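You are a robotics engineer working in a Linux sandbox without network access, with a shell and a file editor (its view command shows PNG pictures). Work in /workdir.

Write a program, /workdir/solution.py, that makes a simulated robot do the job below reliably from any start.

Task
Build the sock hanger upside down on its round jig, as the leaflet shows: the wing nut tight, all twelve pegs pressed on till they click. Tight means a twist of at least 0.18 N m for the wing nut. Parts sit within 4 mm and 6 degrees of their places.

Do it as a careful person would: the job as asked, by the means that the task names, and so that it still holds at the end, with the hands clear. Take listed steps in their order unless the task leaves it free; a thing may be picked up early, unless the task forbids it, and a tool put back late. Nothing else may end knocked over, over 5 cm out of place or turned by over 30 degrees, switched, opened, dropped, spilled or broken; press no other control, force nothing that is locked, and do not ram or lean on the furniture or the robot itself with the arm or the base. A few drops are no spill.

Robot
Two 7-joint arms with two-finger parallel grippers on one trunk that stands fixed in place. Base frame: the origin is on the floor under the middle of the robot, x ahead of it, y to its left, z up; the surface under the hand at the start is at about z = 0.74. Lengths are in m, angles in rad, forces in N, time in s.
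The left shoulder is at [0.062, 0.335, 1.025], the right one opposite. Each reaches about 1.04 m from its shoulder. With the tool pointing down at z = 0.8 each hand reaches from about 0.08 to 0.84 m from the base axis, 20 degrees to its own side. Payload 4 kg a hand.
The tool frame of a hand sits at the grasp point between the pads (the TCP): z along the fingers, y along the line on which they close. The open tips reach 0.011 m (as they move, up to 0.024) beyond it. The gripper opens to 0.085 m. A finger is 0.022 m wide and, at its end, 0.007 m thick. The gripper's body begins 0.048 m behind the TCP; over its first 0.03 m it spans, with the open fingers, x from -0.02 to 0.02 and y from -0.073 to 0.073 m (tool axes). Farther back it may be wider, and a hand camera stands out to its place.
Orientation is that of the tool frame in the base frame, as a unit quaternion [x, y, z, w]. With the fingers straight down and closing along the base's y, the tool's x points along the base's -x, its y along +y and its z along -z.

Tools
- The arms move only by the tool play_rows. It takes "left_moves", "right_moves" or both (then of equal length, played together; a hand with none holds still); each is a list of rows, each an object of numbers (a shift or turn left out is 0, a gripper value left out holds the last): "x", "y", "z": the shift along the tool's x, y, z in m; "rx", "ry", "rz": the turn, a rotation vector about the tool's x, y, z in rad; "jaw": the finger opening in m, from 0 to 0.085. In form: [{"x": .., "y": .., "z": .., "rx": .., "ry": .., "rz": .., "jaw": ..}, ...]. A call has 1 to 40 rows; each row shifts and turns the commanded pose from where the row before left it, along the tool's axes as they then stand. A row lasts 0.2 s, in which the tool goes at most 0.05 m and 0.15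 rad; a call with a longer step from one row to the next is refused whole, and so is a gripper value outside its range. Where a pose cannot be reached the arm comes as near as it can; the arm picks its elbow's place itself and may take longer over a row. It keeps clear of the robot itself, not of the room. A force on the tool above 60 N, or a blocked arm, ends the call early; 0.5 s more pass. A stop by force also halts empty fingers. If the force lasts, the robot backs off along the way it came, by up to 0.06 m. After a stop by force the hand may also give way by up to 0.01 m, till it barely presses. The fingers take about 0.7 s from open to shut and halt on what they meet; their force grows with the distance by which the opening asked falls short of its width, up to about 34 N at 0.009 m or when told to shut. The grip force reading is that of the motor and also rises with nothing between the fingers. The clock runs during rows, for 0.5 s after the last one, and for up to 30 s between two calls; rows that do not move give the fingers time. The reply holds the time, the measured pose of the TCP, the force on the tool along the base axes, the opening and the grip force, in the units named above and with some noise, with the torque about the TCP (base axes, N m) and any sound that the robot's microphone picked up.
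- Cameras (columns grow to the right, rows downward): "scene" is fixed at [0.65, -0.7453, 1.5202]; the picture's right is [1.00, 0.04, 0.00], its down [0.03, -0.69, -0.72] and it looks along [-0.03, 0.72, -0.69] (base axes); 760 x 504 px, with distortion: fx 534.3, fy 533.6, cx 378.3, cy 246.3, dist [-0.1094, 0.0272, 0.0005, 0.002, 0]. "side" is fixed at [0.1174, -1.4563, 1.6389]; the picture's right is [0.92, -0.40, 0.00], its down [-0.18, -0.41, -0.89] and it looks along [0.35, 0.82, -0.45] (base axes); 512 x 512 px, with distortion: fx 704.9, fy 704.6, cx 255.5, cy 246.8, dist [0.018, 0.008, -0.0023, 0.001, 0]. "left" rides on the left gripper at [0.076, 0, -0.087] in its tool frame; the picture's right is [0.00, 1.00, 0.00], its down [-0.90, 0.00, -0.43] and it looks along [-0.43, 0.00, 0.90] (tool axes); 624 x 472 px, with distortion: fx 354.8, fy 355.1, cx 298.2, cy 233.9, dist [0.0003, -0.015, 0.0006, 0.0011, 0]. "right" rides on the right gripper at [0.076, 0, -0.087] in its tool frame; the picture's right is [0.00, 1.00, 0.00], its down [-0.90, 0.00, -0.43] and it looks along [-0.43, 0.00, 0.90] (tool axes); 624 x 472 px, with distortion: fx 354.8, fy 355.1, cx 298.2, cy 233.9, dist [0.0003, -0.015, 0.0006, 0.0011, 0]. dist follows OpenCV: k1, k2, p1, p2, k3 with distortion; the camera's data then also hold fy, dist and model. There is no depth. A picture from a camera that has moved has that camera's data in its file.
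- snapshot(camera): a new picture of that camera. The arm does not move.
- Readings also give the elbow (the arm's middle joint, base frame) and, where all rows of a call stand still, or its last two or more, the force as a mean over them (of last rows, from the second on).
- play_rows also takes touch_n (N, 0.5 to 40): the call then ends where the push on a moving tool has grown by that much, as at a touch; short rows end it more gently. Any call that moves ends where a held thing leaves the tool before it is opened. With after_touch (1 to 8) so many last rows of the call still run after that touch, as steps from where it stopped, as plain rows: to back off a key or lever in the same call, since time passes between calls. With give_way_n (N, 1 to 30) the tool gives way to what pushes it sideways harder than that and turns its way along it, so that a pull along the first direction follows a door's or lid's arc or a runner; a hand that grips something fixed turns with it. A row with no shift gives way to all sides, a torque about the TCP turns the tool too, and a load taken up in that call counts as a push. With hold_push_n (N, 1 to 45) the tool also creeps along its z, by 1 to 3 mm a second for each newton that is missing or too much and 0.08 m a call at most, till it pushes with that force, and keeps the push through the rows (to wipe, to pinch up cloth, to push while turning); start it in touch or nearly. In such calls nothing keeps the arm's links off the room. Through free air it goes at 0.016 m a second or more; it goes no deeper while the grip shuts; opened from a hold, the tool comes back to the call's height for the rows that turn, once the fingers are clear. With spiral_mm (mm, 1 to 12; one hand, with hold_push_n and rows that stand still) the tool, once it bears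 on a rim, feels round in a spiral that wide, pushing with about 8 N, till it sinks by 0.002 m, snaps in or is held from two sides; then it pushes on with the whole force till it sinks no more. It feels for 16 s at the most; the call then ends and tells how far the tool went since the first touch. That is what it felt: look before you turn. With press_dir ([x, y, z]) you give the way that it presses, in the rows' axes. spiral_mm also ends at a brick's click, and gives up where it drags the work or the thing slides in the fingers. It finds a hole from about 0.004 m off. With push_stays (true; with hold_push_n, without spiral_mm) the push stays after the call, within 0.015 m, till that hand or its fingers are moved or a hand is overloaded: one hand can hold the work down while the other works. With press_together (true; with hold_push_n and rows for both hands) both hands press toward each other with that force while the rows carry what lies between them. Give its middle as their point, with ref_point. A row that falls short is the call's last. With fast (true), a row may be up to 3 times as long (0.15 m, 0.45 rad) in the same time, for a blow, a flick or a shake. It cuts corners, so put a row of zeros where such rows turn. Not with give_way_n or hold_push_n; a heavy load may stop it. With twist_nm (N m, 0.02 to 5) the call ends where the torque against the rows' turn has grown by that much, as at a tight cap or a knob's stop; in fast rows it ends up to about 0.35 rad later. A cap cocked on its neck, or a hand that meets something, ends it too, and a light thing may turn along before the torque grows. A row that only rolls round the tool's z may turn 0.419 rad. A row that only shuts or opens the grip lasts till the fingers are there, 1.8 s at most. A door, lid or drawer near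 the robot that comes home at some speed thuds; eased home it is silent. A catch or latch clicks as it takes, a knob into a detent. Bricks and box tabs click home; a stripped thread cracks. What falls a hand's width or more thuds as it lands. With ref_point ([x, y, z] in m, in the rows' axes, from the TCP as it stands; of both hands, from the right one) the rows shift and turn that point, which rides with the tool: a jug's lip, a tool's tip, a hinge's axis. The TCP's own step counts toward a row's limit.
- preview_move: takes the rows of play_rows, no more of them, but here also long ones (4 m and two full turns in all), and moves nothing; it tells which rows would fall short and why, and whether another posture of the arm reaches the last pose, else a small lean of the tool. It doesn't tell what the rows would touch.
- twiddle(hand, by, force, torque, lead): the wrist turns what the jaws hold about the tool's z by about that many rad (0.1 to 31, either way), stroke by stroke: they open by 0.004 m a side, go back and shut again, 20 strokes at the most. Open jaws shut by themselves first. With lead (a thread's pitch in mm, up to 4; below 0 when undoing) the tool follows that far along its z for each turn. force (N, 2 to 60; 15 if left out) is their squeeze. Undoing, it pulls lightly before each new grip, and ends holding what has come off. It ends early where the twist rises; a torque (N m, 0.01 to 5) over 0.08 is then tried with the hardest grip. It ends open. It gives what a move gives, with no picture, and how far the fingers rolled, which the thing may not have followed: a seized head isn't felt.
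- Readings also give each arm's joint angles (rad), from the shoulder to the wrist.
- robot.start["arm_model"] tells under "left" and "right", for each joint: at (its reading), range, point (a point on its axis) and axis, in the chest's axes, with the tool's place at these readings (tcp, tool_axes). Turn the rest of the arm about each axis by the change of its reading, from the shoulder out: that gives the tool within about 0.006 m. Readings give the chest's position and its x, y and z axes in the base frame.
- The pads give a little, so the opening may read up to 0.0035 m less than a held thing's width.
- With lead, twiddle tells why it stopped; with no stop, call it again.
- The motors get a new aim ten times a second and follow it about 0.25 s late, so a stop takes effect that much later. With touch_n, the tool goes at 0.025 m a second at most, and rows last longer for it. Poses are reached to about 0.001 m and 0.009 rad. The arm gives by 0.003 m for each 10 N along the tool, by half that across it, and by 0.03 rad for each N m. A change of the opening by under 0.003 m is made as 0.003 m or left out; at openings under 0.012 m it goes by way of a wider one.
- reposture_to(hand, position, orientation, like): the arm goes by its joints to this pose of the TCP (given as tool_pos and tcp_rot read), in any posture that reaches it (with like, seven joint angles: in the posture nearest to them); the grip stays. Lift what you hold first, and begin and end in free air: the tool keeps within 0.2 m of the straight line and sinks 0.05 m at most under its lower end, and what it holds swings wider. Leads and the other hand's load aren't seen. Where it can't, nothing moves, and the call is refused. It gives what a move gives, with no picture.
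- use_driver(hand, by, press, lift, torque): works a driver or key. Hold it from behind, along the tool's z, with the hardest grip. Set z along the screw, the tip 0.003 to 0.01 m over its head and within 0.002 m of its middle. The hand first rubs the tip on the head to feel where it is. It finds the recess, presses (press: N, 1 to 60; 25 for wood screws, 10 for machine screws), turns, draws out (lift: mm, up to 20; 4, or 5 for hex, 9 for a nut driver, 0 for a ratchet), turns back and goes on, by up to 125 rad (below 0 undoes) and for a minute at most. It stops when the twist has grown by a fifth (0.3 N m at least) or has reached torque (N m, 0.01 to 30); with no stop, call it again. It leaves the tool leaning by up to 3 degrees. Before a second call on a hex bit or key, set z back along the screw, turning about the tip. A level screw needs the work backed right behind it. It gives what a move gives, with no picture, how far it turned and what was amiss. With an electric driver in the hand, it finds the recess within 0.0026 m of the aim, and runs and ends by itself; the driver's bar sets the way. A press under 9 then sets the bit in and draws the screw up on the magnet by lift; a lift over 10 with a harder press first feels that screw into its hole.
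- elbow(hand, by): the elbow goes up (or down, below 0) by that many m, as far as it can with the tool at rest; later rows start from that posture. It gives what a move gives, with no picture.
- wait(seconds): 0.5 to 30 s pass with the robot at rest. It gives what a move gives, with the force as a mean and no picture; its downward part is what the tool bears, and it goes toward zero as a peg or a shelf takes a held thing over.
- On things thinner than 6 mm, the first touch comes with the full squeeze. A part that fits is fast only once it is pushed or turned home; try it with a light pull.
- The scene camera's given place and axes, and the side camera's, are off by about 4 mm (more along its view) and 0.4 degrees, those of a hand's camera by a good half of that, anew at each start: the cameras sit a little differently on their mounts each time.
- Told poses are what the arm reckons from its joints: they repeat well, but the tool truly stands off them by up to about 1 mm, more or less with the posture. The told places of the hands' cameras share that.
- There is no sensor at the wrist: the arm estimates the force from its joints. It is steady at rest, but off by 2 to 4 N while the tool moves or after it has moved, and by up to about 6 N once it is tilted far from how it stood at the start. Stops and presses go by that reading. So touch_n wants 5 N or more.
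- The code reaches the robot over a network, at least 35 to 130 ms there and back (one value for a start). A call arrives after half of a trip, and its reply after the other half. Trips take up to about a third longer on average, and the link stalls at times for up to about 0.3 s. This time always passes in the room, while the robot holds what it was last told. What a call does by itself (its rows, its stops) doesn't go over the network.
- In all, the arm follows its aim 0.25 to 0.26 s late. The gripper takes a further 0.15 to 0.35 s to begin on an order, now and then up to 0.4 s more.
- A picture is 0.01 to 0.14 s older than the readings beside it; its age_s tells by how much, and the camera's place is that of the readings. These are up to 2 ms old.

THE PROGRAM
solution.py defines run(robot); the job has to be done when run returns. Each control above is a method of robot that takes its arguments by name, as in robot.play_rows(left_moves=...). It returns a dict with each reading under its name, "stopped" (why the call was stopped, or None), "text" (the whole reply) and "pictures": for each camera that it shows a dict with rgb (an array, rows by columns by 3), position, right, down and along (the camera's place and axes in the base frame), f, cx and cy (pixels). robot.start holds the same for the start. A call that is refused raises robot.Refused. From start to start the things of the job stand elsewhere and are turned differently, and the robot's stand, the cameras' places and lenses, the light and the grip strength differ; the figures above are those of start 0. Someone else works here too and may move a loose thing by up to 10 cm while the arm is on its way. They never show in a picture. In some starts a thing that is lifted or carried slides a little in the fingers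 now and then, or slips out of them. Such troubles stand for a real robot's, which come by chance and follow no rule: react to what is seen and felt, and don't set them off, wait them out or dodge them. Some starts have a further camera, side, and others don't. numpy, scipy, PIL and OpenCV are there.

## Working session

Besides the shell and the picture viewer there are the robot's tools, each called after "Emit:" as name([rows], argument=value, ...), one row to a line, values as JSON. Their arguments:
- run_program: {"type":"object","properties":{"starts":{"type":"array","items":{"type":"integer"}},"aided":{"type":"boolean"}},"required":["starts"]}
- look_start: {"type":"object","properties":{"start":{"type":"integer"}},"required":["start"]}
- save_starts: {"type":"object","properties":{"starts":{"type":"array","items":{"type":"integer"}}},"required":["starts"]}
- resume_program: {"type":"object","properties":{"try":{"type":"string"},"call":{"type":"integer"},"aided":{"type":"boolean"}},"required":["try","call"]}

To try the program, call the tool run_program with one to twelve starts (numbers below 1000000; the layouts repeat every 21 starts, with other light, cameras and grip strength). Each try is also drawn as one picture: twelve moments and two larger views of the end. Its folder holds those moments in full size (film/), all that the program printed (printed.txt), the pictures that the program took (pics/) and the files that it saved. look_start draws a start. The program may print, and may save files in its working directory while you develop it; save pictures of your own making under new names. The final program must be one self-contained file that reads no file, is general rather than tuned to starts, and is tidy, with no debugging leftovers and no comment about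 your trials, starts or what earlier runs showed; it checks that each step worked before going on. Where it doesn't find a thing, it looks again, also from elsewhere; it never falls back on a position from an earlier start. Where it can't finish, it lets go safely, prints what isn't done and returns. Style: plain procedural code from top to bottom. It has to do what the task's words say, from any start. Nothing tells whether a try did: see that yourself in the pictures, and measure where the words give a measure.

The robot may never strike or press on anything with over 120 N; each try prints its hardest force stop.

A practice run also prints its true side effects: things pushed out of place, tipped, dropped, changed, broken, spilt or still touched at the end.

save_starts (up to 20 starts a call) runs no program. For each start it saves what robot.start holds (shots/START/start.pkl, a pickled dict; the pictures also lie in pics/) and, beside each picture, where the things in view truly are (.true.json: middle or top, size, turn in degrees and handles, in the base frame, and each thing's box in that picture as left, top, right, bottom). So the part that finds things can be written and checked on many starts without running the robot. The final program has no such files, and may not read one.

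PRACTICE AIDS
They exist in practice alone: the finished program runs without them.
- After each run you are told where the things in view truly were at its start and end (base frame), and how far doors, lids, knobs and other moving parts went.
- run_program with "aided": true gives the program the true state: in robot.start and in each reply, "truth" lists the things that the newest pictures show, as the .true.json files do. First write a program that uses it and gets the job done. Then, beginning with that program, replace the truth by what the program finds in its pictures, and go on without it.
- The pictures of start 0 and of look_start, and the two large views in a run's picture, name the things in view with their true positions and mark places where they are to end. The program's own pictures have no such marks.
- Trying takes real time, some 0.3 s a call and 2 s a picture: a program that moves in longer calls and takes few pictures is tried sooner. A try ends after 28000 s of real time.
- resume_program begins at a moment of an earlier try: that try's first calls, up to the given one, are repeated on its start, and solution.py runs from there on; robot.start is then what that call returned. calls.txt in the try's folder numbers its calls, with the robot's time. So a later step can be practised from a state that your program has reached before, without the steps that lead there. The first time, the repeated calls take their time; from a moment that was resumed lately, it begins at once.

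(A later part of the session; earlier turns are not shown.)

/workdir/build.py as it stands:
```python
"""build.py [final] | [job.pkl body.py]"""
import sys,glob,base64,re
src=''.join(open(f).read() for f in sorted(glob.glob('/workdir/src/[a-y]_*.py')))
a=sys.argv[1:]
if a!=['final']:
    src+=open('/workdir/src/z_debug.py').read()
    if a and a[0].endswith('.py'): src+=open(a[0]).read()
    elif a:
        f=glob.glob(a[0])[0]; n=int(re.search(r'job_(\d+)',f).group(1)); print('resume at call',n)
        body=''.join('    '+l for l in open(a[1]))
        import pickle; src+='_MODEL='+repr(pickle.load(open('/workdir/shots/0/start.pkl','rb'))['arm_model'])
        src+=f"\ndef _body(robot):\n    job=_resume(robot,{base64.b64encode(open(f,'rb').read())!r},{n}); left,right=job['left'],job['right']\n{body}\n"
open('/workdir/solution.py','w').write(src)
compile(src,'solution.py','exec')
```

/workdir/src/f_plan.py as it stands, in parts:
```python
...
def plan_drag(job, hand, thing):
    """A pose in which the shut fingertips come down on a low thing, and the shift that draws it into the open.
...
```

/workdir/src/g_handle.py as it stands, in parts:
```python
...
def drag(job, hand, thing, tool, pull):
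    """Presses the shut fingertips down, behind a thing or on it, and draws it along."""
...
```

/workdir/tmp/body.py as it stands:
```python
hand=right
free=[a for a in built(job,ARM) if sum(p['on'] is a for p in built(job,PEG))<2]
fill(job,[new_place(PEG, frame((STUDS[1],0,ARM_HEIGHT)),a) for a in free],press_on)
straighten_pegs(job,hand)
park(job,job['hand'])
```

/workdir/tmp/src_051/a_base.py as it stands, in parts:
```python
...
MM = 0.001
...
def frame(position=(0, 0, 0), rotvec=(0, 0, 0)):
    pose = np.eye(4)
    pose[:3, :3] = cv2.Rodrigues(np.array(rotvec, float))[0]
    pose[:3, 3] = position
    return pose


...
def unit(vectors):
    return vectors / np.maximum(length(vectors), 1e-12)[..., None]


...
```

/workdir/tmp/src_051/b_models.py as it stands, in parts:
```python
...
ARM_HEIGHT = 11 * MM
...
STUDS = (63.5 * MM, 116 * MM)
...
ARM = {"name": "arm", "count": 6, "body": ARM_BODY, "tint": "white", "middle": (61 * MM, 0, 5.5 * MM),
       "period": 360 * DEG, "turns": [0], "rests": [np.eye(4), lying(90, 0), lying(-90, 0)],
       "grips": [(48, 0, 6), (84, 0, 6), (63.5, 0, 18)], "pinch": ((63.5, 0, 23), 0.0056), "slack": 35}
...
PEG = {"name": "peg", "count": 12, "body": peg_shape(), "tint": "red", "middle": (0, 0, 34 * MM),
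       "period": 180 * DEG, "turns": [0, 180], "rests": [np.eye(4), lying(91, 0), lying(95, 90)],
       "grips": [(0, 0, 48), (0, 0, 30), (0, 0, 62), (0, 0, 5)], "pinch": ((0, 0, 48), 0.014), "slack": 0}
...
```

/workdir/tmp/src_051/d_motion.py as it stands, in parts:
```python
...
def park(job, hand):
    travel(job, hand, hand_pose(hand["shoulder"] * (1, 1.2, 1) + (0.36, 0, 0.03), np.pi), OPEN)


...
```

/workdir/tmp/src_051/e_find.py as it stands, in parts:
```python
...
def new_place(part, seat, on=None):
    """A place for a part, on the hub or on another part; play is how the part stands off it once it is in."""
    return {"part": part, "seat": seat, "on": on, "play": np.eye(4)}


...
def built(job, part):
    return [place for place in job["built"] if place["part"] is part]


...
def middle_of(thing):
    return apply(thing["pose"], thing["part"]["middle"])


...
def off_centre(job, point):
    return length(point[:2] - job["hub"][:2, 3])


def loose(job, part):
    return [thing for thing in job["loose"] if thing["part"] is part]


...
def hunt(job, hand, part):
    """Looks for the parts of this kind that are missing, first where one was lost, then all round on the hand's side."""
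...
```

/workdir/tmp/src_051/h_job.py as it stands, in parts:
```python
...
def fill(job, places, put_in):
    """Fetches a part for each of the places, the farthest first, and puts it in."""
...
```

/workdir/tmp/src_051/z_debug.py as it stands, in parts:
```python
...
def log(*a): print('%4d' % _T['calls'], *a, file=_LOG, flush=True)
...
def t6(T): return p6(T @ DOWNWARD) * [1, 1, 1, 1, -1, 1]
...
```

```bash
cd /workdir && cat > tmp/body2.py <<'EOF'
global free_pulls
hand=right; real=free_pulls
def rake():
    t=loose(job,PEG)[0]; p=plan_drag(job,hand,t); log('PLAN',p and (t6(p[0]),p[1]/MM))
    if p: drag(job,hand,t,*p); hunt(job,hand,PEG)
for target in ((0.73,-0.17),(0.70,-0.14),(0.71,-0.15),(0.69,-0.135),(0.70,-0.14),(0.68,-0.13)):
    d=(np.r_[target,0]-middle_of(loose(job,PEG)[0]))*(1,1,0)
    free_pulls=lambda *a:[d+0.008*unit(d),d*0.7]
    log('PLAN in'); rake(); free_pulls=real
    if off_centre(job,middle_of(loose(job,PEG)[0]))<0.158: log('PLAN out'); rake()
free=[a for a in built(job,ARM) if sum(p['on'] is a for p in built(job,PEG))<2]
fill(job,[new_place(PEG, frame((STUDS[1],0,ARM_HEIGHT)),a) for a in free],press_on)
park(job,job['hand'])
EOF
python build.py 'runs/052_start139/job_0754_hunt.pkl' tmp/body2.py
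```

```text
resume at call 754
```

Emit:
resume_program(try="052_start139", call=754)

```text
start 139: the program ran to its end; ended at 2421 s after 242 calls; force stops 0; side effects: none; picture: runs/055_start139/film.png
truly, at the start (base frame, m): hanger arm middle [0.511, 0.324, 0.75], turned 93.0 degrees; hanger arm middle [0.581, 0.201, 0.75], turned 79.0 degrees; hanger arm middle [0.637, 0.213, 0.75], turned 86.0 degrees; hanger arm middle [0.686, 0.241, 0.75], turned 96.0 degrees; hanger arm middle [0.732, 0.228, 0.75], turned 97.0 degrees; hanger arm middle [0.82, 0.202, 0.75], turned 76.0 degrees; hub cover middle [0.753, -0.165, 0.744], turned -89.0 degrees; hanger peg middle [0.555, -0.218, 0.784], turned -90.0 degrees; hanger peg middle [0.555, -0.266, 0.784], turned -90.0 degrees; hanger peg middle [0.555, -0.314, 0.784], turned -90.0 degrees; hanger peg middle [0.555, -0.362, 0.784], turned -90.0 degrees; hanger peg middle [0.61, -0.218, 0.784], turned -90.0 degrees; hanger peg middle [0.61, -0.266, 0.784], turned -90.0 degrees; hanger peg middle [0.61, -0.314, 0.784], turned -90.0 degrees; hanger peg middle [0.61, -0.362, 0.784], turned -90.0 degrees; hanger peg middle [0.665, -0.218, 0.784], turned -90.0 degrees
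truly, at the end (base frame, m): hanger arm middle [0.753, -0.043, 0.833], turned -33.0 degrees; hanger arm middle [0.612, -0.035, 0.833], turned -153.0 degrees; hanger arm middle [0.688, 0.083, 0.833], turned 87.0 degrees; hanger arm middle [0.758, 0.039, 0.833], turned 27.0 degrees; hanger arm middle [0.616, 0.046, 0.833], turned 147.0 degrees; hanger arm middle [0.681, -0.08, 0.833], turned -92.0 degrees; hub cover middle [0.684, 0.001, 0.838], turned -147.0 degrees; hanger peg middle [0.688, 0.085, 0.868], turned 87.0 degrees; hanger peg middle [0.681, -0.082, 0.868], turned 87.0 degrees; hanger peg middle [0.691, 0.137, 0.868], turned 87.0 degrees; hanger peg middle [0.678, -0.134, 0.868], turned -92.0 degrees; hanger peg middle [0.563, -0.06, 0.868], turned -153.0 degrees; hanger peg middle [0.614, 0.047, 0.868], turned 147.0 degrees; hanger peg middle [0.806, 0.063, 0.868], turned 28.0 degrees; hanger peg middle [0.571, 0.076, 0.868], turned -33.0 degrees; hanger peg middle [0.759, 0.04, 0.869], turned 26.0 degrees
loss 759; loss 771; loss 806; loss 823; loss 834; loss 845; loss 862; loss 873; loss 884; loss 897; loss 911; loss 937; loss 957;
```

```bash
cd /workdir && grep -E "loose|PLAN|stopped|> (pick_up|put_down|press_on)|pressed|Error" runs/055_start139/log.txt | sed -E 's/ j7 .* E[0-9.\/-]+//; s/ +/ /g; s/press_dir.: \[[^]]*\]//; s/array//g' | cut -c1-150
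```

```text
 754 PLAN in
 754 PLAN (([ 804.8, -182.4, 788.8, -88.5, -9.8, 17.5]), ([-62.7, 15.7, -0. ]))
 765 loose [('p/95', 736, -171, 740, 18, 0.86)]
 765 PLAN in
 765 PLAN (([ 747.7, -195.9, 782.3, 0. , -0. , 53. ]), ([-42., 36., -0.]))
 801 loose [('p/95', 722, -135, 740, -6, 0.74)]
 801 PLAN out
 801 PLAN (([ 722.1, -147.8, 780.9, 90. , 53. , 0. ]), ([ 30., -52., 0.]))
 818 loose [('p/94', 722, -135, 740, -8, 0.71)]
 818 PLAN in
 818 PLAN (([ 722.6, -149.2, 780.9, 139.1, 48.6, -40.9]), ([-17. , -21.5, -0. ]))
 829 loose [('p/90', 713, -142, 740, 80, 0.68)]
 829 PLAN out
 829 PLAN (([ 702.5, -138.5, 775.4, -90. , -60. , -0. ]), ([ 30., -52., 0.]))
 840 loose [('p/91', 712, -212, 740, 40, 0.57)]
 840 PLAN in
 840 PLAN (([ 720. , -244.4, 779.8, 90. , 36. , 0. ]), ([-24.6, 85.1, -0. ]))
 857 loose [('p/90', 728, -168, 740, 21, 0.57)]
 857 PLAN in
 857 PLAN (([ 747.9, -192.5, 779.8, 90. , 36. , 0. ]), ([-34.1, 33.7, -0. ]))
 868 loose [('p/91', 695, -137, 740, 19, 0.66)]
 868 PLAN out
 868 PLAN (([ 671.3, -135. , 773.7, -90. , -66. , -0. ]), ([ 46. , -38.6, 0. ]))
 879 loose [('p/90', 721, -135, 741, 37, 0.73)]
 879 PLAN in
 879 PLAN (([ 741.2, -149.7, 777.7, 90. , 53. , 0. ]), ([-49.1, 5.6, -0. ]))
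 890 loose [('p/89', 676, -171, 741, 41, 0.67)]
 890 > pick_up right peg 
 897 play r 6 [ 659.3 -200.2 792.4 -63.8 -45.1 -0.2] F [-2.3, -1.9, 0.1] Mz -0.5 w 0.0 stopped in row 6 (right hand): the held thing left the tool; th
 905 loose [('p/92', 655, -217, 750, -23, 0.82)]
 905 > pick_up right peg 
 931 loose [('p/93', 656, -217, 750, -23, 0.76)]
 931 > pick_up right peg 
 945 loose [('p/93', 656, -217, 750, -22, 0.74)]
 945 > pick_up right peg 
 952 > put_down right peg
 963 loose [('p/90', 751, -320, 740, -21, 0.7)]
 963 > pick_up right peg 
 970 > put_down right peg
 975 > pick_up right peg 
 982 > press_on right peg
 992 pressed [1.3 0.8 0.6] 0.8 heard: snap
```

```bash
cd /workdir && awk '($1>=890 && $1<=897)||($1>=905 && $1<=912)||($1>=931 && $1<=938)||($1>=945&&$1<=951)' runs/055_start139/log.txt | grep -vE "scan|note_loss|hunt" | sed -E 's/ j7 .* E[0-9.\/-]+//; s/ +/ /g; s/ Mz \S+//' | cut -c1-150
```

```text
 890 loose [('p/89', 676, -171, 741, 41, 0.67)]
 890 > fill
 890 > fetch right
 890 > pick_up right peg 
 891 play r 29 [ 681.9 -198.3 809.2 -64.3 -44.9 0.1] F [-1.7, -2.9, 0.8] w 34.8 
 892 fit#9 v54 peg [ 652.2 -144.8 747.2 41.3 2.9 89.1] d [-1. 0.3 -0.2 0.3 -0. 0. ] share 0.69
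 893 play r 3 [ 674.2 -181.5 789.6 -63.8 -45. -0.2] F [-1.4, -2.2, 1.4] w 34.8 
 894 play r 3 [ 665.4 -161.3 768.5 -63.8 -45. -0.2] F [-1.6, -1.8, 0.7] w 34.8 {'touch_n': 14} 
 895 play r 3 [ 663.4 -158.5 765.2 -63.8 -45. -0.2] F [-1.5, -2.0, 1.0] w 34.8 
 896 play r 1 [ 663.4 -158.6 765.4 -63.5 -44.6 0.3] F [-2.0, -2.0, 1.4] w 22.9 
 897 play r 6 [ 659.3 -200.2 792.4 -63.8 -45.1 -0.2] F [-2.3, -1.9, 0.1] w 0.0 stopped in row 6 (right hand): the held thing left the tool; the comman
 897 > let_go right
 905 loose [('p/92', 655, -217, 750, -23, 0.82)]
 905 > pick_up right peg 
 906 play r 15 [ 632.9 -273.1 810.3 -111.5 -45.2 -0.1] F [-1.8, -0.5, 0.6] w 30.0 
 907 fit#10 v58 peg [ 667.3 -185.7 761.6 -22.8 -28.2 93.2] d [-0.4 -0.1 -0.1 -0. 0. -0. ] share 0.98
 908 play r 3 [ 637.1 -264. 800.5 -111.5 -44.7 -0.1] F [-1.3, -0.2, -0.1] w 30.0 
 909 play r 3 [ 643.8 -243.7 778.3 -111.1 -45. 0.3] F [-1.0, -2.0, 0.4] w 30.0 {'touch_n': 14} 
 910 play r 3 [ 645.4 -240.7 775.4 -111.1 -45. 0.3] F [-1.5, -2.3, 0.3] w 30.0 
 911 play r 1 [ 645.4 -240.7 775.3 -111.1 -45. 0.3] F [-1.5, -2.3, 0.2] w 20.4 
 911 > let_go right
 912 play r 1 [ 645.4 -240.7 775.4 -111.1 -45. 0.3] F [-1.5, -2.3, 0.3] w 30.0 
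 931 loose [('p/93', 656, -217, 750, -23, 0.76)]
 931 > pick_up right peg 
 932 play r 25 [ 649.1 -230.7 826.1 68.7 0.2 0. ] F [-2.0, -2.3, -1.1] w 30.3 
 933 fit#11 v68 peg [ 667. -186.3 761.7 -22.3 -23.6 93.6] d [-0.7 -0.7 -0.1 0.2 -0. -0. ] share 0.77
 934 play r 3 [ 649.9 -230.6 811.2 69.3 -0.3 -0.1] F [-1.0, -2.3, -1.1] w 30.3 
 935 play r 3 [ 650.2 -230.5 780.7 68.8 0.1 -0.1] F [-2.0, -2.0, -0.4] w 30.3 {'touch_n': 14} 
 936 play r 3 [ 649.6 -231.8 776.1 69.3 0.1 -0.1] F [-2.1, -1.0, -0.8] w 30.3 
 937 play r 1 [ 649.6 -231.7 776.3 69.3 0.1 -0.1] F [-2.2, -1.1, -0.5] w 21.1 
 937 > let_go right
 938 play r 1 [ 649.6 -231.7 776.3 69.3 0.1 -0.1] F [-2.2, -1.1, -0.8] w 30.3 
 945 loose [('p/93', 656, -217, 750, -22, 0.74)]
 945 > pick_up right peg 
 946 play r 19 [ 644.2 -244.1 826. -112.2 -14.7 -0.1] F [-1.0, -1.4, -0.5] w 31.1 
 947 fit#12 v72 peg [ 667.5 -185.6 761.2 -22.2 -22.9 93.8] d [-0.1 -0. 0. -0.4 0. -0. ] share 0.82
 948 play r 3 [ 646.1 -240.3 811.1 -112.2 -15.1 -0.1] F [-1.0, -1.4, 0.1] w 31.1 
 949 play r 3 [ 649.2 -232.8 781.6 -112.2 -15.1 -0.1] F [-0.4, -1.6, -0.3] w 31.1 {'touch_n': 14} 
 950 play r 3 [ 650. -231.9 777.5 -112.2 -14.7 0. ] F [-0.9, -1.2, -0.2] w 31.1 
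 951 play r 1 [ 650.1 -231.9 777.8 -112.1 -14.7 -0.1] F [-1.0, -1.2, 0.1] w 21.8 
```

```bash
cd /workdir && python build.py final && cp solution.py tmp/solution_056.py && rm -rf tmp/src_056 && cp -r src tmp/src_056 && (python -m pyflakes solution.py 2>&1 | head -5); python - <<'EOF'
import ast,re
s=open('/workdir/solution.py').read(); t=ast.parse(s)
names=[n.name for n in t.body if isinstance(n,ast.FunctionDef)]+[x.id for n in t.body if isinstance(n,ast.Assign) for tg in n.targets for x in ast.walk(tg) if isinstance(x,ast.Name)]
print('unused',[n for n in names if len(re.findall(r'\b'+n+r'\b',s))<2 and n!='run'])
print(len(s.splitlines()),max(map(len,s.splitlines())),re.findall(r'open\(|truth|pickle|log\(',s))
EOF
```

```text
python3.13: No module named pyflakes
unused []
1685 144 ['log(']
```

Emit:
run_program(starts=[146,147,148,149,150,151,152,153,154,155,156,157])

```text
start 146: the program ran to its end; ended at 1260 s after 665 calls; force stops 0; side effects: none; picture: runs/056_start146/film.png
truly, at the start (base frame, m): hanger arm middle [0.541, 0.209, 0.75], turned 86.0 degrees; hanger arm middle [0.585, 0.233, 0.75], turned 83.0 degrees; hanger arm middle [0.636, 0.255, 0.75], turned 96.0 degrees; hanger arm middle [0.685, 0.232, 0.75], turned 83.0 degrees; hanger arm middle [0.74, 0.234, 0.75], turned 86.0 degrees; hanger arm middle [0.777, 0.285, 0.75], turned 89.0 degrees; hub cover middle [0.832, -0.254, 0.744], turned -86.0 degrees; hanger peg middle [0.555, -0.218, 0.784], turned -90.0 degrees; hanger peg middle [0.555, -0.266, 0.784], turned -90.0 degrees; hanger peg middle [0.555, -0.314, 0.784], turned -90.0 degrees; hanger peg middle [0.555, -0.362, 0.784], turned -90.0 degrees; hanger peg middle [0.61, -0.218, 0.784], turned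 -90.0 degrees; hanger peg middle [0.61, -0.266, 0.784], turned -90.0 degrees; hanger peg middle [0.61, -0.314, 0.784], turned -90.0 degrees; hanger peg middle [0.61, -0.362, 0.784], turned -90.0 degrees; hanger peg middle [0.665, -0.218, 0.784], turned -90.0 degrees
truly, at the end (base frame, m): hanger arm middle [0.682, -0.079, 0.833], turned -92.0 degrees; hanger arm middle [0.689, 0.084, 0.833], turned 87.0 degrees; hanger arm middle [0.613, -0.035, 0.833], turned -153.0 degrees; hanger arm middle [0.754, -0.041, 0.833], turned -32.0 degrees; hanger arm middle [0.758, 0.04, 0.833], turned 27.0 degrees; hanger arm middle [0.617, 0.047, 0.833], turned 146.0 degrees; hub cover middle [0.685, 0.002, 0.838], turned -21.0 degrees; hanger peg middle [0.756, -0.042, 0.868], turned 148.0 degrees; hanger peg middle [0.611, -0.036, 0.868], turned -153.0 degrees; hanger peg middle [0.8, -0.07, 0.868], turned 147.0 degrees; hanger peg middle [0.564, -0.06, 0.868], turned 27.0 degrees; hanger peg middle [0.689, 0.086, 0.868], turned -94.0 degrees; hanger peg middle [0.682, -0.081, 0.868], turned -92.0 degrees; hanger peg middle [0.692, 0.138, 0.868], turned 87.0 degrees; hanger peg middle [0.681, -0.133, 0.868], turned -92.0 degrees; hanger peg middle [0.76, 0.04, 0.868], turned 27.0 degrees

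start 147: the program ran to its end; ended at 1560 s after 786 calls; force stops 0; side effects: none; picture: runs/056_start147/film.png
truly, at the start (base frame, m): hanger arm middle [0.512, 0.276, 0.75], turned 88.0 degrees; hanger arm middle [0.566, 0.163, 0.75], turned 110.0 degrees; hanger arm middle [0.628, 0.294, 0.75], turned 83.0 degrees; hanger arm middle [0.686, 0.257, 0.75], turned 86.0 degrees; hanger arm middle [0.844, 0.207, 0.75], turned 98.0 degrees; hanger arm middle [0.788, 0.227, 0.75], turned 87.0 degrees; hub cover middle [0.765, -0.194, 0.744], turned -100.0 degrees; hanger peg middle [0.555, -0.218, 0.784], turned -90.0 degrees; hanger peg middle [0.555, -0.266, 0.784], turned -90.0 degrees; hanger peg middle [0.555, -0.314, 0.784], turned -90.0 degrees; hanger peg middle [0.555, -0.362, 0.784], turned -90.0 degrees; hanger peg middle [0.61, -0.218, 0.784], turned -90.0 degrees; hanger peg middle [0.61, -0.266, 0.784], turned -90.0 degrees; hanger peg middle [0.61, -0.314, 0.784], turned -90.0 degrees; hanger peg middle [0.61, -0.362, 0.784], turned -90.0 degrees; hanger peg middle [0.665, -0.218, 0.784], turned -90.0 degrees
truly, at the end (base frame, m): hanger arm middle [0.755, -0.045, 0.833], turned -32.0 degrees; hanger arm middle [0.686, 0.081, 0.833], turned 89.0 degrees; hanger arm middle [0.758, 0.037, 0.833], turned 28.0 degrees; hanger arm middle [0.613, -0.04, 0.833], turned -151.0 degrees; hanger arm middle [0.682, -0.083, 0.833], turned -92.0 degrees; hanger arm middle [0.616, 0.042, 0.833], turned 147.0 degrees; hub cover middle [0.685, -0.001, 0.838], turned -13.0 degrees; hanger peg middle [0.756, -0.046, 0.868], turned 148.0 degrees; hanger peg middle [0.611, -0.041, 0.868], turned -152.0 degrees; hanger peg middle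 [0.687, 0.135, 0.868], turned -91.0 degrees; hanger peg middle [0.565, -0.066, 0.868], turned -151.0 degrees; hanger peg middle [0.686, 0.083, 0.868], turned -90.0 degrees; hanger peg middle [0.682, -0.085, 0.868], turned -93.0 degrees; hanger peg middle [0.8, -0.074, 0.869], turned -32.0 degrees; hanger peg middle [0.68, -0.137, 0.868], turned -93.0 degrees; hanger peg middle [0.759, 0.038, 0.868], turned 27.0 degrees

start 148: the program ran to its end; ended at 1192 s after 654 calls; force stops 0; side effects: none; picture: runs/056_start148/film.png
truly, at the start (base frame, m): hanger arm middle [0.53, 0.277, 0.75], turned 83.0 degrees; hanger arm middle [0.592, 0.237, 0.75], turned 93.0 degrees; hanger arm middle [0.631, 0.308, 0.75], turned 84.0 degrees; hanger arm middle [0.688, 0.231, 0.75], turned 87.0 degrees; hanger arm middle [0.723, 0.25, 0.75], turned 89.0 degrees; hanger arm middle [0.778, 0.25, 0.75], turned 89.0 degrees; hub cover middle [0.759, -0.192, 0.744], turned -67.0 degrees; hanger peg middle [0.555, -0.218, 0.784], turned -90.0 degrees; hanger peg middle [0.555, -0.266, 0.784], turned -90.0 degrees; hanger peg middle [0.555, -0.314, 0.784], turned -90.0 degrees; hanger peg middle [0.555, -0.362, 0.784], turned -90.0 degrees; hanger peg middle [0.61, -0.218, 0.784], turned -90.0 degrees; hanger peg middle [0.61, -0.266, 0.784], turned -90.0 degrees; hanger peg middle [0.61, -0.314, 0.784], turned -90.0 degrees; hanger peg middle [0.61, -0.362, 0.784], turned -90.0 degrees; hanger peg middle [0.665, -0.218, 0.784], turned -90.0 degrees
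truly, at the end (base frame, m): hanger arm middle [0.756, 0.041, 0.833], turned 29.0 degrees; hanger arm middle [0.614, 0.044, 0.833], turned 149.0 degrees; hanger arm middle [0.754, -0.041, 0.833], turned -32.0 degrees; hanger arm middle [0.685, 0.083, 0.833], turned 90.0 degrees; hanger arm middle [0.613, -0.039, 0.833], turned -150.0 degrees; hanger arm middle [0.683, -0.08, 0.833], turned -91.0 degrees; hub cover middle [0.684, 0.001, 0.838], turned 17.0 degrees; hanger peg middle [0.755, -0.042, 0.868], turned 148.0 degrees; hanger peg middle [0.611, -0.04, 0.868], turned -150.0 degrees; hanger peg middle [0.8, -0.07, 0.868], turned -33.0 degrees; hanger peg middle [0.565, -0.066, 0.868], turned 30.0 degrees; hanger peg middle [0.685, 0.085, 0.868], turned -91.0 degrees; hanger peg middle [0.682, -0.082, 0.868], turned 89.0 degrees; hanger peg middle [0.685, 0.137, 0.868], turned 89.0 degrees; hanger peg middle [0.568, 0.072, 0.868], turned 149.0 degrees; hanger peg middle [0.757, 0.042, 0.868], turned -151.0 degrees

start 149: the program ran to its end; ended at 1561 s after 759 calls; force stops 0; side effects: none; picture: runs/056_start149/film.png
truly, at the start (base frame, m): hanger arm middle [0.518, 0.229, 0.75], turned 86.0 degrees; hanger arm middle [0.573, 0.322, 0.75], turned 78.0 degrees; hanger arm middle [0.628, 0.229, 0.75], turned 94.0 degrees; hanger arm middle [0.68, 0.275, 0.75], turned 96.0 degrees; hanger arm middle [0.812, 0.186, 0.75], turned 87.0 degrees; hanger arm middle [0.754, 0.213, 0.75], turned 88.0 degrees; hub cover middle [0.838, -0.168, 0.744], turned -75.0 degrees; hanger peg middle [0.555, -0.218, 0.784], turned -90.0 degrees; hanger peg middle [0.555, -0.266, 0.784], turned -90.0 degrees; hanger peg middle [0.555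, -0.314, 0.784], turned -90.0 degrees; hanger peg middle [0.555, -0.362, 0.784], turned -90.0 degrees; hanger peg middle [0.61, -0.218, 0.784], turned -90.0 degrees; hanger peg middle [0.61, -0.266, 0.784], turned -90.0 degrees; hanger peg middle [0.61, -0.314, 0.784], turned -90.0 degrees; hanger peg middle [0.61, -0.362, 0.784], turned -90.0 degrees; hanger peg middle [0.665, -0.218, 0.784], turned -90.0 degrees
truly, at the end (base frame, m): hanger arm middle [0.753, -0.043, 0.833], turned -33.0 degrees; hanger arm middle [0.757, 0.04, 0.833], turned 28.0 degrees; hanger arm middle [0.688, 0.084, 0.833], turned 87.0 degrees; hanger arm middle [0.611, -0.035, 0.833], turned -153.0 degrees; hanger arm middle [0.68, -0.08, 0.833], turned -93.0 degrees; hanger arm middle [0.616, 0.047, 0.833], turned 146.0 degrees; hub cover middle [0.684, 0.002, 0.838], turned -102.0 degrees; hanger peg middle [0.755, -0.044, 0.868], turned -33.0 degrees; hanger peg middle [0.609, -0.036, 0.868], turned 27.0 degrees; hanger peg middle [0.798, -0.072, 0.868], turned -34.0 degrees; hanger peg middle [0.563, -0.06, 0.868], turned 27.0 degrees; hanger peg middle [0.689, 0.086, 0.868], turned -92.0 degrees; hanger peg middle [0.68, -0.082, 0.868], turned 86.0 degrees; hanger peg middle [0.691, 0.138, 0.868], turned 87.0 degrees; hanger peg middle [0.678, -0.134, 0.868], turned 87.0 degrees; hanger peg middle [0.759, 0.041, 0.869], turned -152.0 degrees

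start 150: the program ran to its end; ended at 1413 s after 734 calls; force stops 0; side effects: none; picture: runs/056_start150/film.png
truly, at the start (base frame, m): hanger arm middle [0.515, 0.312, 0.75], turned 90.0 degrees; hanger arm middle [0.568, 0.305, 0.75], turned 83.0 degrees; hanger arm middle [0.616, 0.309, 0.75], turned 89.0 degrees; hanger arm middle [0.67, 0.318, 0.75], turned 83.0 degrees; hanger arm middle [0.831, 0.271, 0.75], turned 105.0 degrees; hanger arm middle [0.745, 0.285, 0.75], turned 70.0 degrees; hub cover middle [0.737, -0.178, 0.744], turned -65.0 degrees; hanger peg middle [0.555, -0.218, 0.784], turned -90.0 degrees; hanger peg middle [0.555, -0.266, 0.784], turned -90.0 degrees; hanger peg middle [0.555, -0.314, 0.784], turned -90.0 degrees; hanger peg middle [0.555, -0.362, 0.784], turned -90.0 degrees; hanger peg middle [0.61, -0.218, 0.784], turned -90.0 degrees; hanger peg middle [0.61, -0.266, 0.784], turned -90.0 degrees; hanger peg middle [0.61, -0.314, 0.784], turned -90.0 degrees; hanger peg middle [0.61, -0.362, 0.784], turned -90.0 degrees; hanger peg middle [0.665, -0.218, 0.784], turned -90.0 degrees
truly, at the end (base frame, m): hanger arm middle [0.613, -0.038, 0.833], turned -152.0 degrees; hanger arm middle [0.688, 0.083, 0.833], turned 88.0 degrees; hanger arm middle [0.758, 0.039, 0.833], turned 27.0 degrees; hanger arm middle [0.682, -0.081, 0.833], turned -93.0 degrees; hanger arm middle [0.616, 0.045, 0.833], turned 147.0 degrees; hanger arm middle [0.754, -0.043, 0.833], turned -32.0 degrees; hub cover middle [0.686, 0.001, 0.838], turned -129.0 degrees; hanger peg middle [0.756, -0.044, 0.868], turned 147.0 degrees; hanger peg middle [0.612, -0.039, 0.868], turned -152.0 degrees; hanger peg middle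 [0.691, 0.137, 0.868], turned -91.0 degrees; hanger peg middle [0.566, -0.064, 0.868], turned -151.0 degrees; hanger peg middle [0.688, 0.085, 0.868], turned -92.0 degrees; hanger peg middle [0.681, -0.083, 0.868], turned -93.0 degrees; hanger peg middle [0.8, -0.072, 0.868], turned 147.0 degrees; hanger peg middle [0.679, -0.135, 0.868], turned -93.0 degrees; hanger peg middle [0.76, 0.04, 0.868], turned -152.0 degrees

start 151: the program ran to its end; ended at 1301 s after 705 calls; force stops 0; side effects: none; picture: runs/056_start151/film.png
truly, at the start (base frame, m): hanger arm middle [0.539, 0.296, 0.75], turned 90.0 degrees; hanger arm middle [0.589, 0.294, 0.75], turned 85.0 degrees; hanger arm middle [0.636, 0.302, 0.75], turned 85.0 degrees; hanger arm middle [0.687, 0.317, 0.75], turned 89.0 degrees; hanger arm middle [0.73, 0.326, 0.75], turned 85.0 degrees; hanger arm middle [0.811, 0.302, 0.75], turned 72.0 degrees; hub cover middle [0.82, -0.169, 0.744], turned -90.0 degrees; hanger peg middle [0.555, -0.218, 0.784], turned -90.0 degrees; hanger peg middle [0.555, -0.266, 0.784], turned -90.0 degrees; hanger peg middle [0.555, -0.314, 0.784], turned -90.0 degrees; hanger peg middle [0.555, -0.362, 0.784], turned -90.0 degrees; hanger peg middle [0.61, -0.218, 0.784], turned -90.0 degrees; hanger peg middle [0.61, -0.266, 0.784], turned -90.0 degrees; hanger peg middle [0.61, -0.314, 0.784], turned -90.0 degrees; hanger peg middle [0.61, -0.362, 0.784], turned -90.0 degrees; hanger peg middle [0.665, -0.218, 0.784], turned -90.0 degrees
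truly, at the end (base frame, m): hanger arm middle [0.613, -0.039, 0.833], turned -151.0 degrees; hanger arm middle [0.757, 0.039, 0.833], turned 28.0 degrees; hanger arm middle [0.754, -0.043, 0.833], turned -32.0 degrees; hanger arm middle [0.682, -0.081, 0.833], turned -91.0 degrees; hanger arm middle [0.686, 0.082, 0.833], turned 89.0 degrees; hanger arm middle [0.615, 0.044, 0.833], turned 148.0 degrees; hub cover middle [0.685, 0.0, 0.838], turned -125.0 degrees; hanger peg middle [0.755, -0.044, 0.868], turned -32.0 degrees; hanger peg middle [0.611, -0.04, 0.868], turned -152.0 degrees; hanger peg middle [0.687, 0.136, 0.868], turned 89.0 degrees; hanger peg middle [0.565, -0.065, 0.868], turned 29.0 degrees; hanger peg middle [0.686, 0.084, 0.868], turned -91.0 degrees; hanger peg middle [0.682, -0.083, 0.868], turned 89.0 degrees; hanger peg middle [0.8, -0.071, 0.868], turned 148.0 degrees; hanger peg middle [0.681, -0.135, 0.868], turned 89.0 degrees; hanger peg middle [0.759, 0.04, 0.868], turned -152.0 degrees

start 152: the program ran to its end; ended at 1474 s after 721 calls; force stops 0; side effects: none; picture: runs/056_start152/film.png
truly, at the start (base frame, m): hanger arm middle [0.526, 0.302, 0.75], turned 80.0 degrees; hanger arm middle [0.59, 0.33, 0.75], turned 92.0 degrees; hanger arm middle [0.637, 0.245, 0.75], turned 86.0 degrees; hanger arm middle [0.685, 0.294, 0.75], turned 93.0 degrees; hanger arm middle [0.743, 0.271, 0.75], turned 89.0 degrees; hanger arm middle [0.841, 0.308, 0.75], turned 90.0 degrees; hub cover middle [0.763, -0.203, 0.744], turned -103.0 degrees; hanger peg middle [0.555, -0.218, 0.784], turned -90.0 degrees; hanger peg middle [0.555, -0.266, 0.784], turned -90.0 degrees; hanger peg middle [0.555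, -0.314, 0.784], turned -90.0 degrees; hanger peg middle [0.555, -0.362, 0.784], turned -90.0 degrees; hanger peg middle [0.61, -0.218, 0.784], turned -90.0 degrees; hanger peg middle [0.61, -0.266, 0.784], turned -90.0 degrees; hanger peg middle [0.61, -0.314, 0.784], turned -90.0 degrees; hanger peg middle [0.61, -0.362, 0.784], turned -90.0 degrees; hanger peg middle [0.665, -0.218, 0.784], turned -90.0 degrees
truly, at the end (base frame, m): hanger arm middle [0.757, 0.037, 0.833], turned 29.0 degrees; hanger arm middle [0.682, -0.084, 0.833], turned -92.0 degrees; hanger arm middle [0.688, 0.08, 0.833], turned 88.0 degrees; hanger arm middle [0.754, -0.046, 0.833], turned -32.0 degrees; hanger arm middle [0.612, -0.04, 0.833], turned -153.0 degrees; hanger arm middle [0.615, 0.041, 0.833], turned 149.0 degrees; hub cover middle [0.685, -0.002, 0.838], turned -19.0 degrees; hanger peg middle [0.68, -0.138, 0.868], turned -92.0 degrees; hanger peg middle [0.682, -0.086, 0.868], turned 88.0 degrees; hanger peg middle [0.69, 0.134, 0.868], turned 88.0 degrees; hanger peg middle [0.564, -0.065, 0.868], turned 28.0 degrees; hanger peg middle [0.688, 0.082, 0.868], turned -92.0 degrees; hanger peg middle [0.614, 0.042, 0.868], turned 148.0 degrees; hanger peg middle [0.805, 0.063, 0.868], turned -150.0 degrees; hanger peg middle [0.569, 0.069, 0.868], turned -31.0 degrees; hanger peg middle [0.759, 0.038, 0.868], turned -150.0 degrees

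start 153: the program ran to its end; ended at 1332 s after 719 calls; force stops 0; side effects: none; picture: runs/056_start153/film.png
truly, at the start (base frame, m): hanger arm middle [0.54, 0.312, 0.75], turned 89.0 degrees; hanger arm middle [0.584, 0.286, 0.75], turned 91.0 degrees; hanger arm middle [0.627, 0.301, 0.75], turned 86.0 degrees; hanger arm middle [0.684, 0.302, 0.75], turned 94.0 degrees; hanger arm middle [0.825, 0.249, 0.75], turned 97.0 degrees; hanger arm middle [0.744, 0.207, 0.75], turned 91.0 degrees; hub cover middle [0.782, -0.239, 0.744], turned -97.0 degrees; hanger peg middle [0.555, -0.218, 0.784], turned -90.0 degrees; hanger peg middle [0.555, -0.266, 0.784], turned -90.0 degrees; hanger peg middle [0.555, -0.314, 0.784], turned -90.0 degrees; hanger peg middle [0.555, -0.362, 0.784], turned -90.0 degrees; hanger peg middle [0.61, -0.218, 0.784], turned -90.0 degrees; hanger peg middle [0.61, -0.266, 0.784], turned -90.0 degrees; hanger peg middle [0.61, -0.314, 0.784], turned -90.0 degrees; hanger peg middle [0.61, -0.362, 0.784], turned -90.0 degrees; hanger peg middle [0.665, -0.218, 0.784], turned -90.0 degrees
truly, at the end (base frame, m): hanger arm middle [0.612, -0.039, 0.833], turned -153.0 degrees; hanger arm middle [0.759, 0.036, 0.833], turned 27.0 degrees; hanger arm middle [0.682, -0.083, 0.833], turned -93.0 degrees; hanger arm middle [0.754, -0.046, 0.833], turned -33.0 degrees; hanger arm middle [0.617, 0.043, 0.833], turned 147.0 degrees; hanger arm middle [0.688, 0.081, 0.833], turned 88.0 degrees; hub cover middle [0.685, -0.001, 0.838], turned -37.0 degrees; hanger peg middle [0.755, -0.047, 0.868], turned 148.0 degrees; hanger peg middle [0.61, -0.039, 0.868], turned -153.0 degrees; hanger peg middle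 [0.69, 0.135, 0.868], turned 88.0 degrees; hanger peg middle [0.564, -0.063, 0.868], turned -153.0 degrees; hanger peg middle [0.688, 0.083, 0.868], turned -92.0 degrees; hanger peg middle [0.682, -0.085, 0.868], turned 87.0 degrees; hanger peg middle [0.799, -0.076, 0.868], turned -34.0 degrees; hanger peg middle [0.679, -0.137, 0.868], turned 87.0 degrees; hanger peg middle [0.761, 0.036, 0.868], turned 26.0 degrees

start 154: the program ran to its end; ended at 204 s after 109 calls; force stops 0; side effects: sd hub was pushed out of place; picture: runs/056_start154/film.png
truly, at the start (base frame, m): hanger arm middle [0.518, 0.2, 0.75], turned 96.0 degrees; hanger arm middle [0.587, 0.227, 0.75], turned 90.0 degrees; hanger arm middle [0.633, 0.304, 0.75], turned 98.0 degrees; hanger arm middle [0.69, 0.199, 0.75], turned 87.0 degrees; hanger arm middle [0.732, 0.205, 0.75], turned 93.0 degrees; hanger arm middle [0.843, 0.28, 0.75], turned 96.0 degrees; hub cover middle [0.75, -0.22, 0.744], turned -110.0 degrees; hanger peg middle [0.555, -0.218, 0.784], turned -90.0 degrees; hanger peg middle [0.555, -0.266, 0.784], turned -90.0 degrees; hanger peg middle [0.555, -0.314, 0.784], turned -90.0 degrees; hanger peg middle [0.555, -0.362, 0.784], turned -90.0 degrees; hanger peg middle [0.61, -0.218, 0.784], turned -90.0 degrees; hanger peg middle [0.61, -0.266, 0.784], turned -90.0 degrees; hanger peg middle [0.61, -0.314, 0.784], turned -90.0 degrees; hanger peg middle [0.61, -0.362, 0.784], turned -90.0 degrees; hanger peg middle [0.665, -0.218, 0.784], turned -90.0 degrees
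truly, at the end (base frame, m): hanger arm middle [0.518, 0.2, 0.75], turned 96.0 degrees; hanger arm middle [0.728, 0.315, 0.762], turned 150.0 degrees; hanger arm middle [0.633, 0.304, 0.75], turned 98.0 degrees; hanger arm middle [0.725, 0.27, 0.75], turned 22.0 degrees; hanger arm middle [0.609, 0.023, 0.832], turned -81.0 degrees; hanger arm middle [0.843, 0.28, 0.75], turned 96.0 degrees; hub cover middle [0.75, -0.22, 0.744], turned -110.0 degrees; hanger peg middle [0.555, -0.218, 0.784], turned -90.0 degrees; hanger peg middle [0.555, -0.266, 0.784], turned -90.0 degrees; hanger peg middle [0.555, -0.314, 0.784], turned -90.0 degrees; hanger peg middle [0.555, -0.362, 0.784], turned -90.0 degrees; hanger peg middle [0.61, -0.218, 0.784], turned -90.0 degrees; hanger peg middle [0.61, -0.266, 0.784], turned -90.0 degrees; hanger peg middle [0.61, -0.314, 0.784], turned -90.0 degrees; hanger peg middle [0.61, -0.362, 0.784], turned -90.0 degrees; hanger peg middle [0.665, -0.218, 0.784], turned -90.0 degrees
Stopped, because the hanger is no longer seen in its jig. Not fitted: 4 x arm, 1 x cover, 1 x wing nut, 12 x peg.

start 155: the program ran to its end; ended at 1677 s after 791 calls; force stops 0; side effects: none; picture: runs/056_start155/film.png
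truly, at the start (base frame, m): hanger arm middle [0.535, 0.233, 0.75], turned 93.0 degrees; hanger arm middle [0.581, 0.279, 0.75], turned 89.0 degrees; hanger arm middle [0.638, 0.25, 0.75], turned 90.0 degrees; hanger arm middle [0.684, 0.248, 0.75], turned 99.0 degrees; hanger arm middle [0.856, 0.159, 0.75], turned 109.0 degrees; hanger arm middle [0.758, 0.259, 0.75], turned 89.0 degrees; hub cover middle [0.819, -0.248, 0.744], turned -72.0 degrees; hanger peg middle [0.555, -0.218, 0.784], turned -90.0 degrees; hanger peg middle [0.555, -0.266, 0.784], turned -90.0 degrees; hanger peg middle [0.555, -0.314, 0.784], turned -90.0 degrees; hanger peg middle [0.555, -0.362, 0.784], turned -90.0 degrees; hanger peg middle [0.61, -0.218, 0.784], turned -90.0 degrees; hanger peg middle [0.61, -0.266, 0.784], turned -90.0 degrees; hanger peg middle [0.61, -0.314, 0.784], turned -90.0 degrees; hanger peg middle [0.61, -0.362, 0.784], turned -90.0 degrees; hanger peg middle [0.665, -0.218, 0.784], turned -90.0 degrees
truly, at the end (base frame, m): hanger arm middle [0.754, -0.043, 0.833], turned -32.0 degrees; hanger arm middle [0.758, 0.039, 0.833], turned 28.0 degrees; hanger arm middle [0.612, -0.037, 0.833], turned -153.0 degrees; hanger arm middle [0.689, 0.083, 0.833], turned 87.0 degrees; hanger arm middle [0.682, -0.081, 0.833], turned -92.0 degrees; hanger arm middle [0.617, 0.046, 0.833], turned 146.0 degrees; hub cover middle [0.685, 0.001, 0.838], turned -19.0 degrees; hanger peg middle [0.689, 0.085, 0.868], turned 87.0 degrees; hanger peg middle [0.682, -0.083, 0.868], turned 88.0 degrees; hanger peg middle [0.692, 0.137, 0.868], turned 88.0 degrees; hanger peg middle [0.68, -0.134, 0.868], turned 88.0 degrees; hanger peg middle [0.76, 0.04, 0.868],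 turned -153.0 degrees; hanger peg middle [0.615, 0.047, 0.868], turned -33.0 degrees; hanger peg middle [0.806, 0.064, 0.868], turned 28.0 degrees; hanger peg middle [0.572, 0.076, 0.868], turned -33.0 degrees; hanger peg middle [0.564, -0.062, 0.868], turned 28.0 degrees

start 156: the program ran to its end; ended at 1581 s after 812 calls; force stops 0; side effects: none; picture: runs/056_start156/film.png
truly, at the start (base frame, m): hanger arm middle [0.523, 0.225, 0.75], turned 82.0 degrees; hanger arm middle [0.581, 0.253, 0.75], turned 100.0 degrees; hanger arm middle [0.63, 0.256, 0.75], turned 84.0 degrees; hanger arm middle [0.685, 0.303, 0.75], turned 95.0 degrees; hanger arm middle [0.833, 0.213, 0.75], turned 88.0 degrees; hanger arm middle [0.914, 0.22, 0.75], turned 109.0 degrees; hub cover middle [0.746, -0.211, 0.744], turned -94.0 degrees; hanger peg middle [0.555, -0.218, 0.784], turned -90.0 degrees; hanger peg middle [0.555, -0.266, 0.784], turned -90.0 degrees; hanger peg middle [0.555, -0.314, 0.784], turned -90.0 degrees; hanger peg middle [0.555, -0.362, 0.784], turned -90.0 degrees; hanger peg middle [0.61, -0.218, 0.784], turned -90.0 degrees; hanger peg middle [0.61, -0.266, 0.784], turned -90.0 degrees; hanger peg middle [0.61, -0.314, 0.784], turned -90.0 degrees; hanger peg middle [0.61, -0.362, 0.784], turned -90.0 degrees; hanger peg middle [0.665, -0.218, 0.784], turned -90.0 degrees
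truly, at the end (base frame, m): hanger arm middle [0.754, -0.043, 0.833], turned -34.0 degrees; hanger arm middle [0.681, -0.08, 0.833], turned -93.0 degrees; hanger arm middle [0.69, 0.083, 0.833], turned 87.0 degrees; hanger arm middle [0.759, 0.038, 0.833], turned 26.0 degrees; hanger arm middle [0.617, 0.046, 0.833], turned 147.0 degrees; hanger arm middle [0.612, -0.035, 0.833], turned -153.0 degrees; hub cover middle [0.686, 0.002, 0.838], turned -40.0 degrees; hanger peg middle [0.755, -0.045, 0.868], turned -34.0 degrees; hanger peg middle [0.61, -0.036, 0.868], turned -153.0 degrees; hanger peg middle [0.799, -0.073, 0.868], turned -34.0 degrees; hanger peg middle [0.564, -0.059, 0.868], turned -153.0 degrees; hanger peg middle [0.69, 0.085, 0.868], turned -93.0 degrees; hanger peg middle [0.681, -0.082, 0.868], turned 87.0 degrees; hanger peg middle [0.693, 0.137, 0.868], turned 86.0 degrees; hanger peg middle [0.678, -0.134, 0.868], turned 86.0 degrees; hanger peg middle [0.76, 0.039, 0.868], turned 26.0 degrees

start 157: the program ran to its end; ended at 1209 s after 669 calls; force stops 0; side effects: none; picture: runs/056_start157/film.png
truly, at the start (base frame, m): hanger arm middle [0.512, 0.281, 0.75], turned 97.0 degrees; hanger arm middle [0.584, 0.262, 0.75], turned 81.0 degrees; hanger arm middle [0.637, 0.308, 0.75], turned 94.0 degrees; hanger arm middle [0.685, 0.314, 0.75], turned 87.0 degrees; hanger arm middle [0.811, 0.203, 0.75], turned 88.0 degrees; hanger arm middle [0.752, 0.328, 0.75], turned 92.0 degrees; hub cover middle [0.846, -0.107, 0.744], turned -73.0 degrees; hanger peg middle [0.555, -0.218, 0.784], turned -90.0 degrees; hanger peg middle [0.555, -0.266, 0.784], turned -90.0 degrees; hanger peg middle [0.555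, -0.314, 0.784], turned -90.0 degrees; hanger peg middle [0.555, -0.362, 0.784], turned -90.0 degrees; hanger peg middle [0.61, -0.218, 0.784], turned -90.0 degrees; hanger peg middle [0.61, -0.266, 0.784], turned -90.0 degrees; hanger peg middle [0.61, -0.314, 0.784], turned -90.0 degrees; hanger peg middle [0.61, -0.362, 0.784], turned -90.0 degrees; hanger peg middle [0.665, -0.218, 0.784], turned -90.0 degrees
truly, at the end (base frame, m): hanger arm middle [0.687, 0.08, 0.833], turned 90.0 degrees; hanger arm middle [0.756, -0.044, 0.833], turned -30.0 degrees; hanger arm middle [0.757, 0.038, 0.833], turned 29.0 degrees; hanger arm middle [0.684, -0.084, 0.833], turned -91.0 degrees; hanger arm middle [0.615, 0.04, 0.833], turned 149.0 degrees; hanger arm middle [0.614, -0.042, 0.833], turned -151.0 degrees; hub cover middle [0.686, -0.002, 0.838], turned 14.0 degrees; hanger peg middle [0.687, 0.082, 0.868], turned -90.0 degrees; hanger peg middle [0.612, -0.042, 0.868], turned 29.0 degrees; hanger peg middle [0.687, 0.134, 0.868], turned -90.0 degrees; hanger peg middle [0.567, -0.068, 0.868], turned 29.0 degrees; hanger peg middle [0.758, -0.045, 0.868], turned 150.0 degrees; hanger peg middle [0.684, -0.086, 0.868], turned 89.0 degrees; hanger peg middle [0.803, -0.071, 0.868], turned 149.0 degrees; hanger peg middle [0.569, 0.067, 0.868], turned -30.0 degrees; hanger peg middle [0.759, 0.039, 0.868], turned -151.0 degrees
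```

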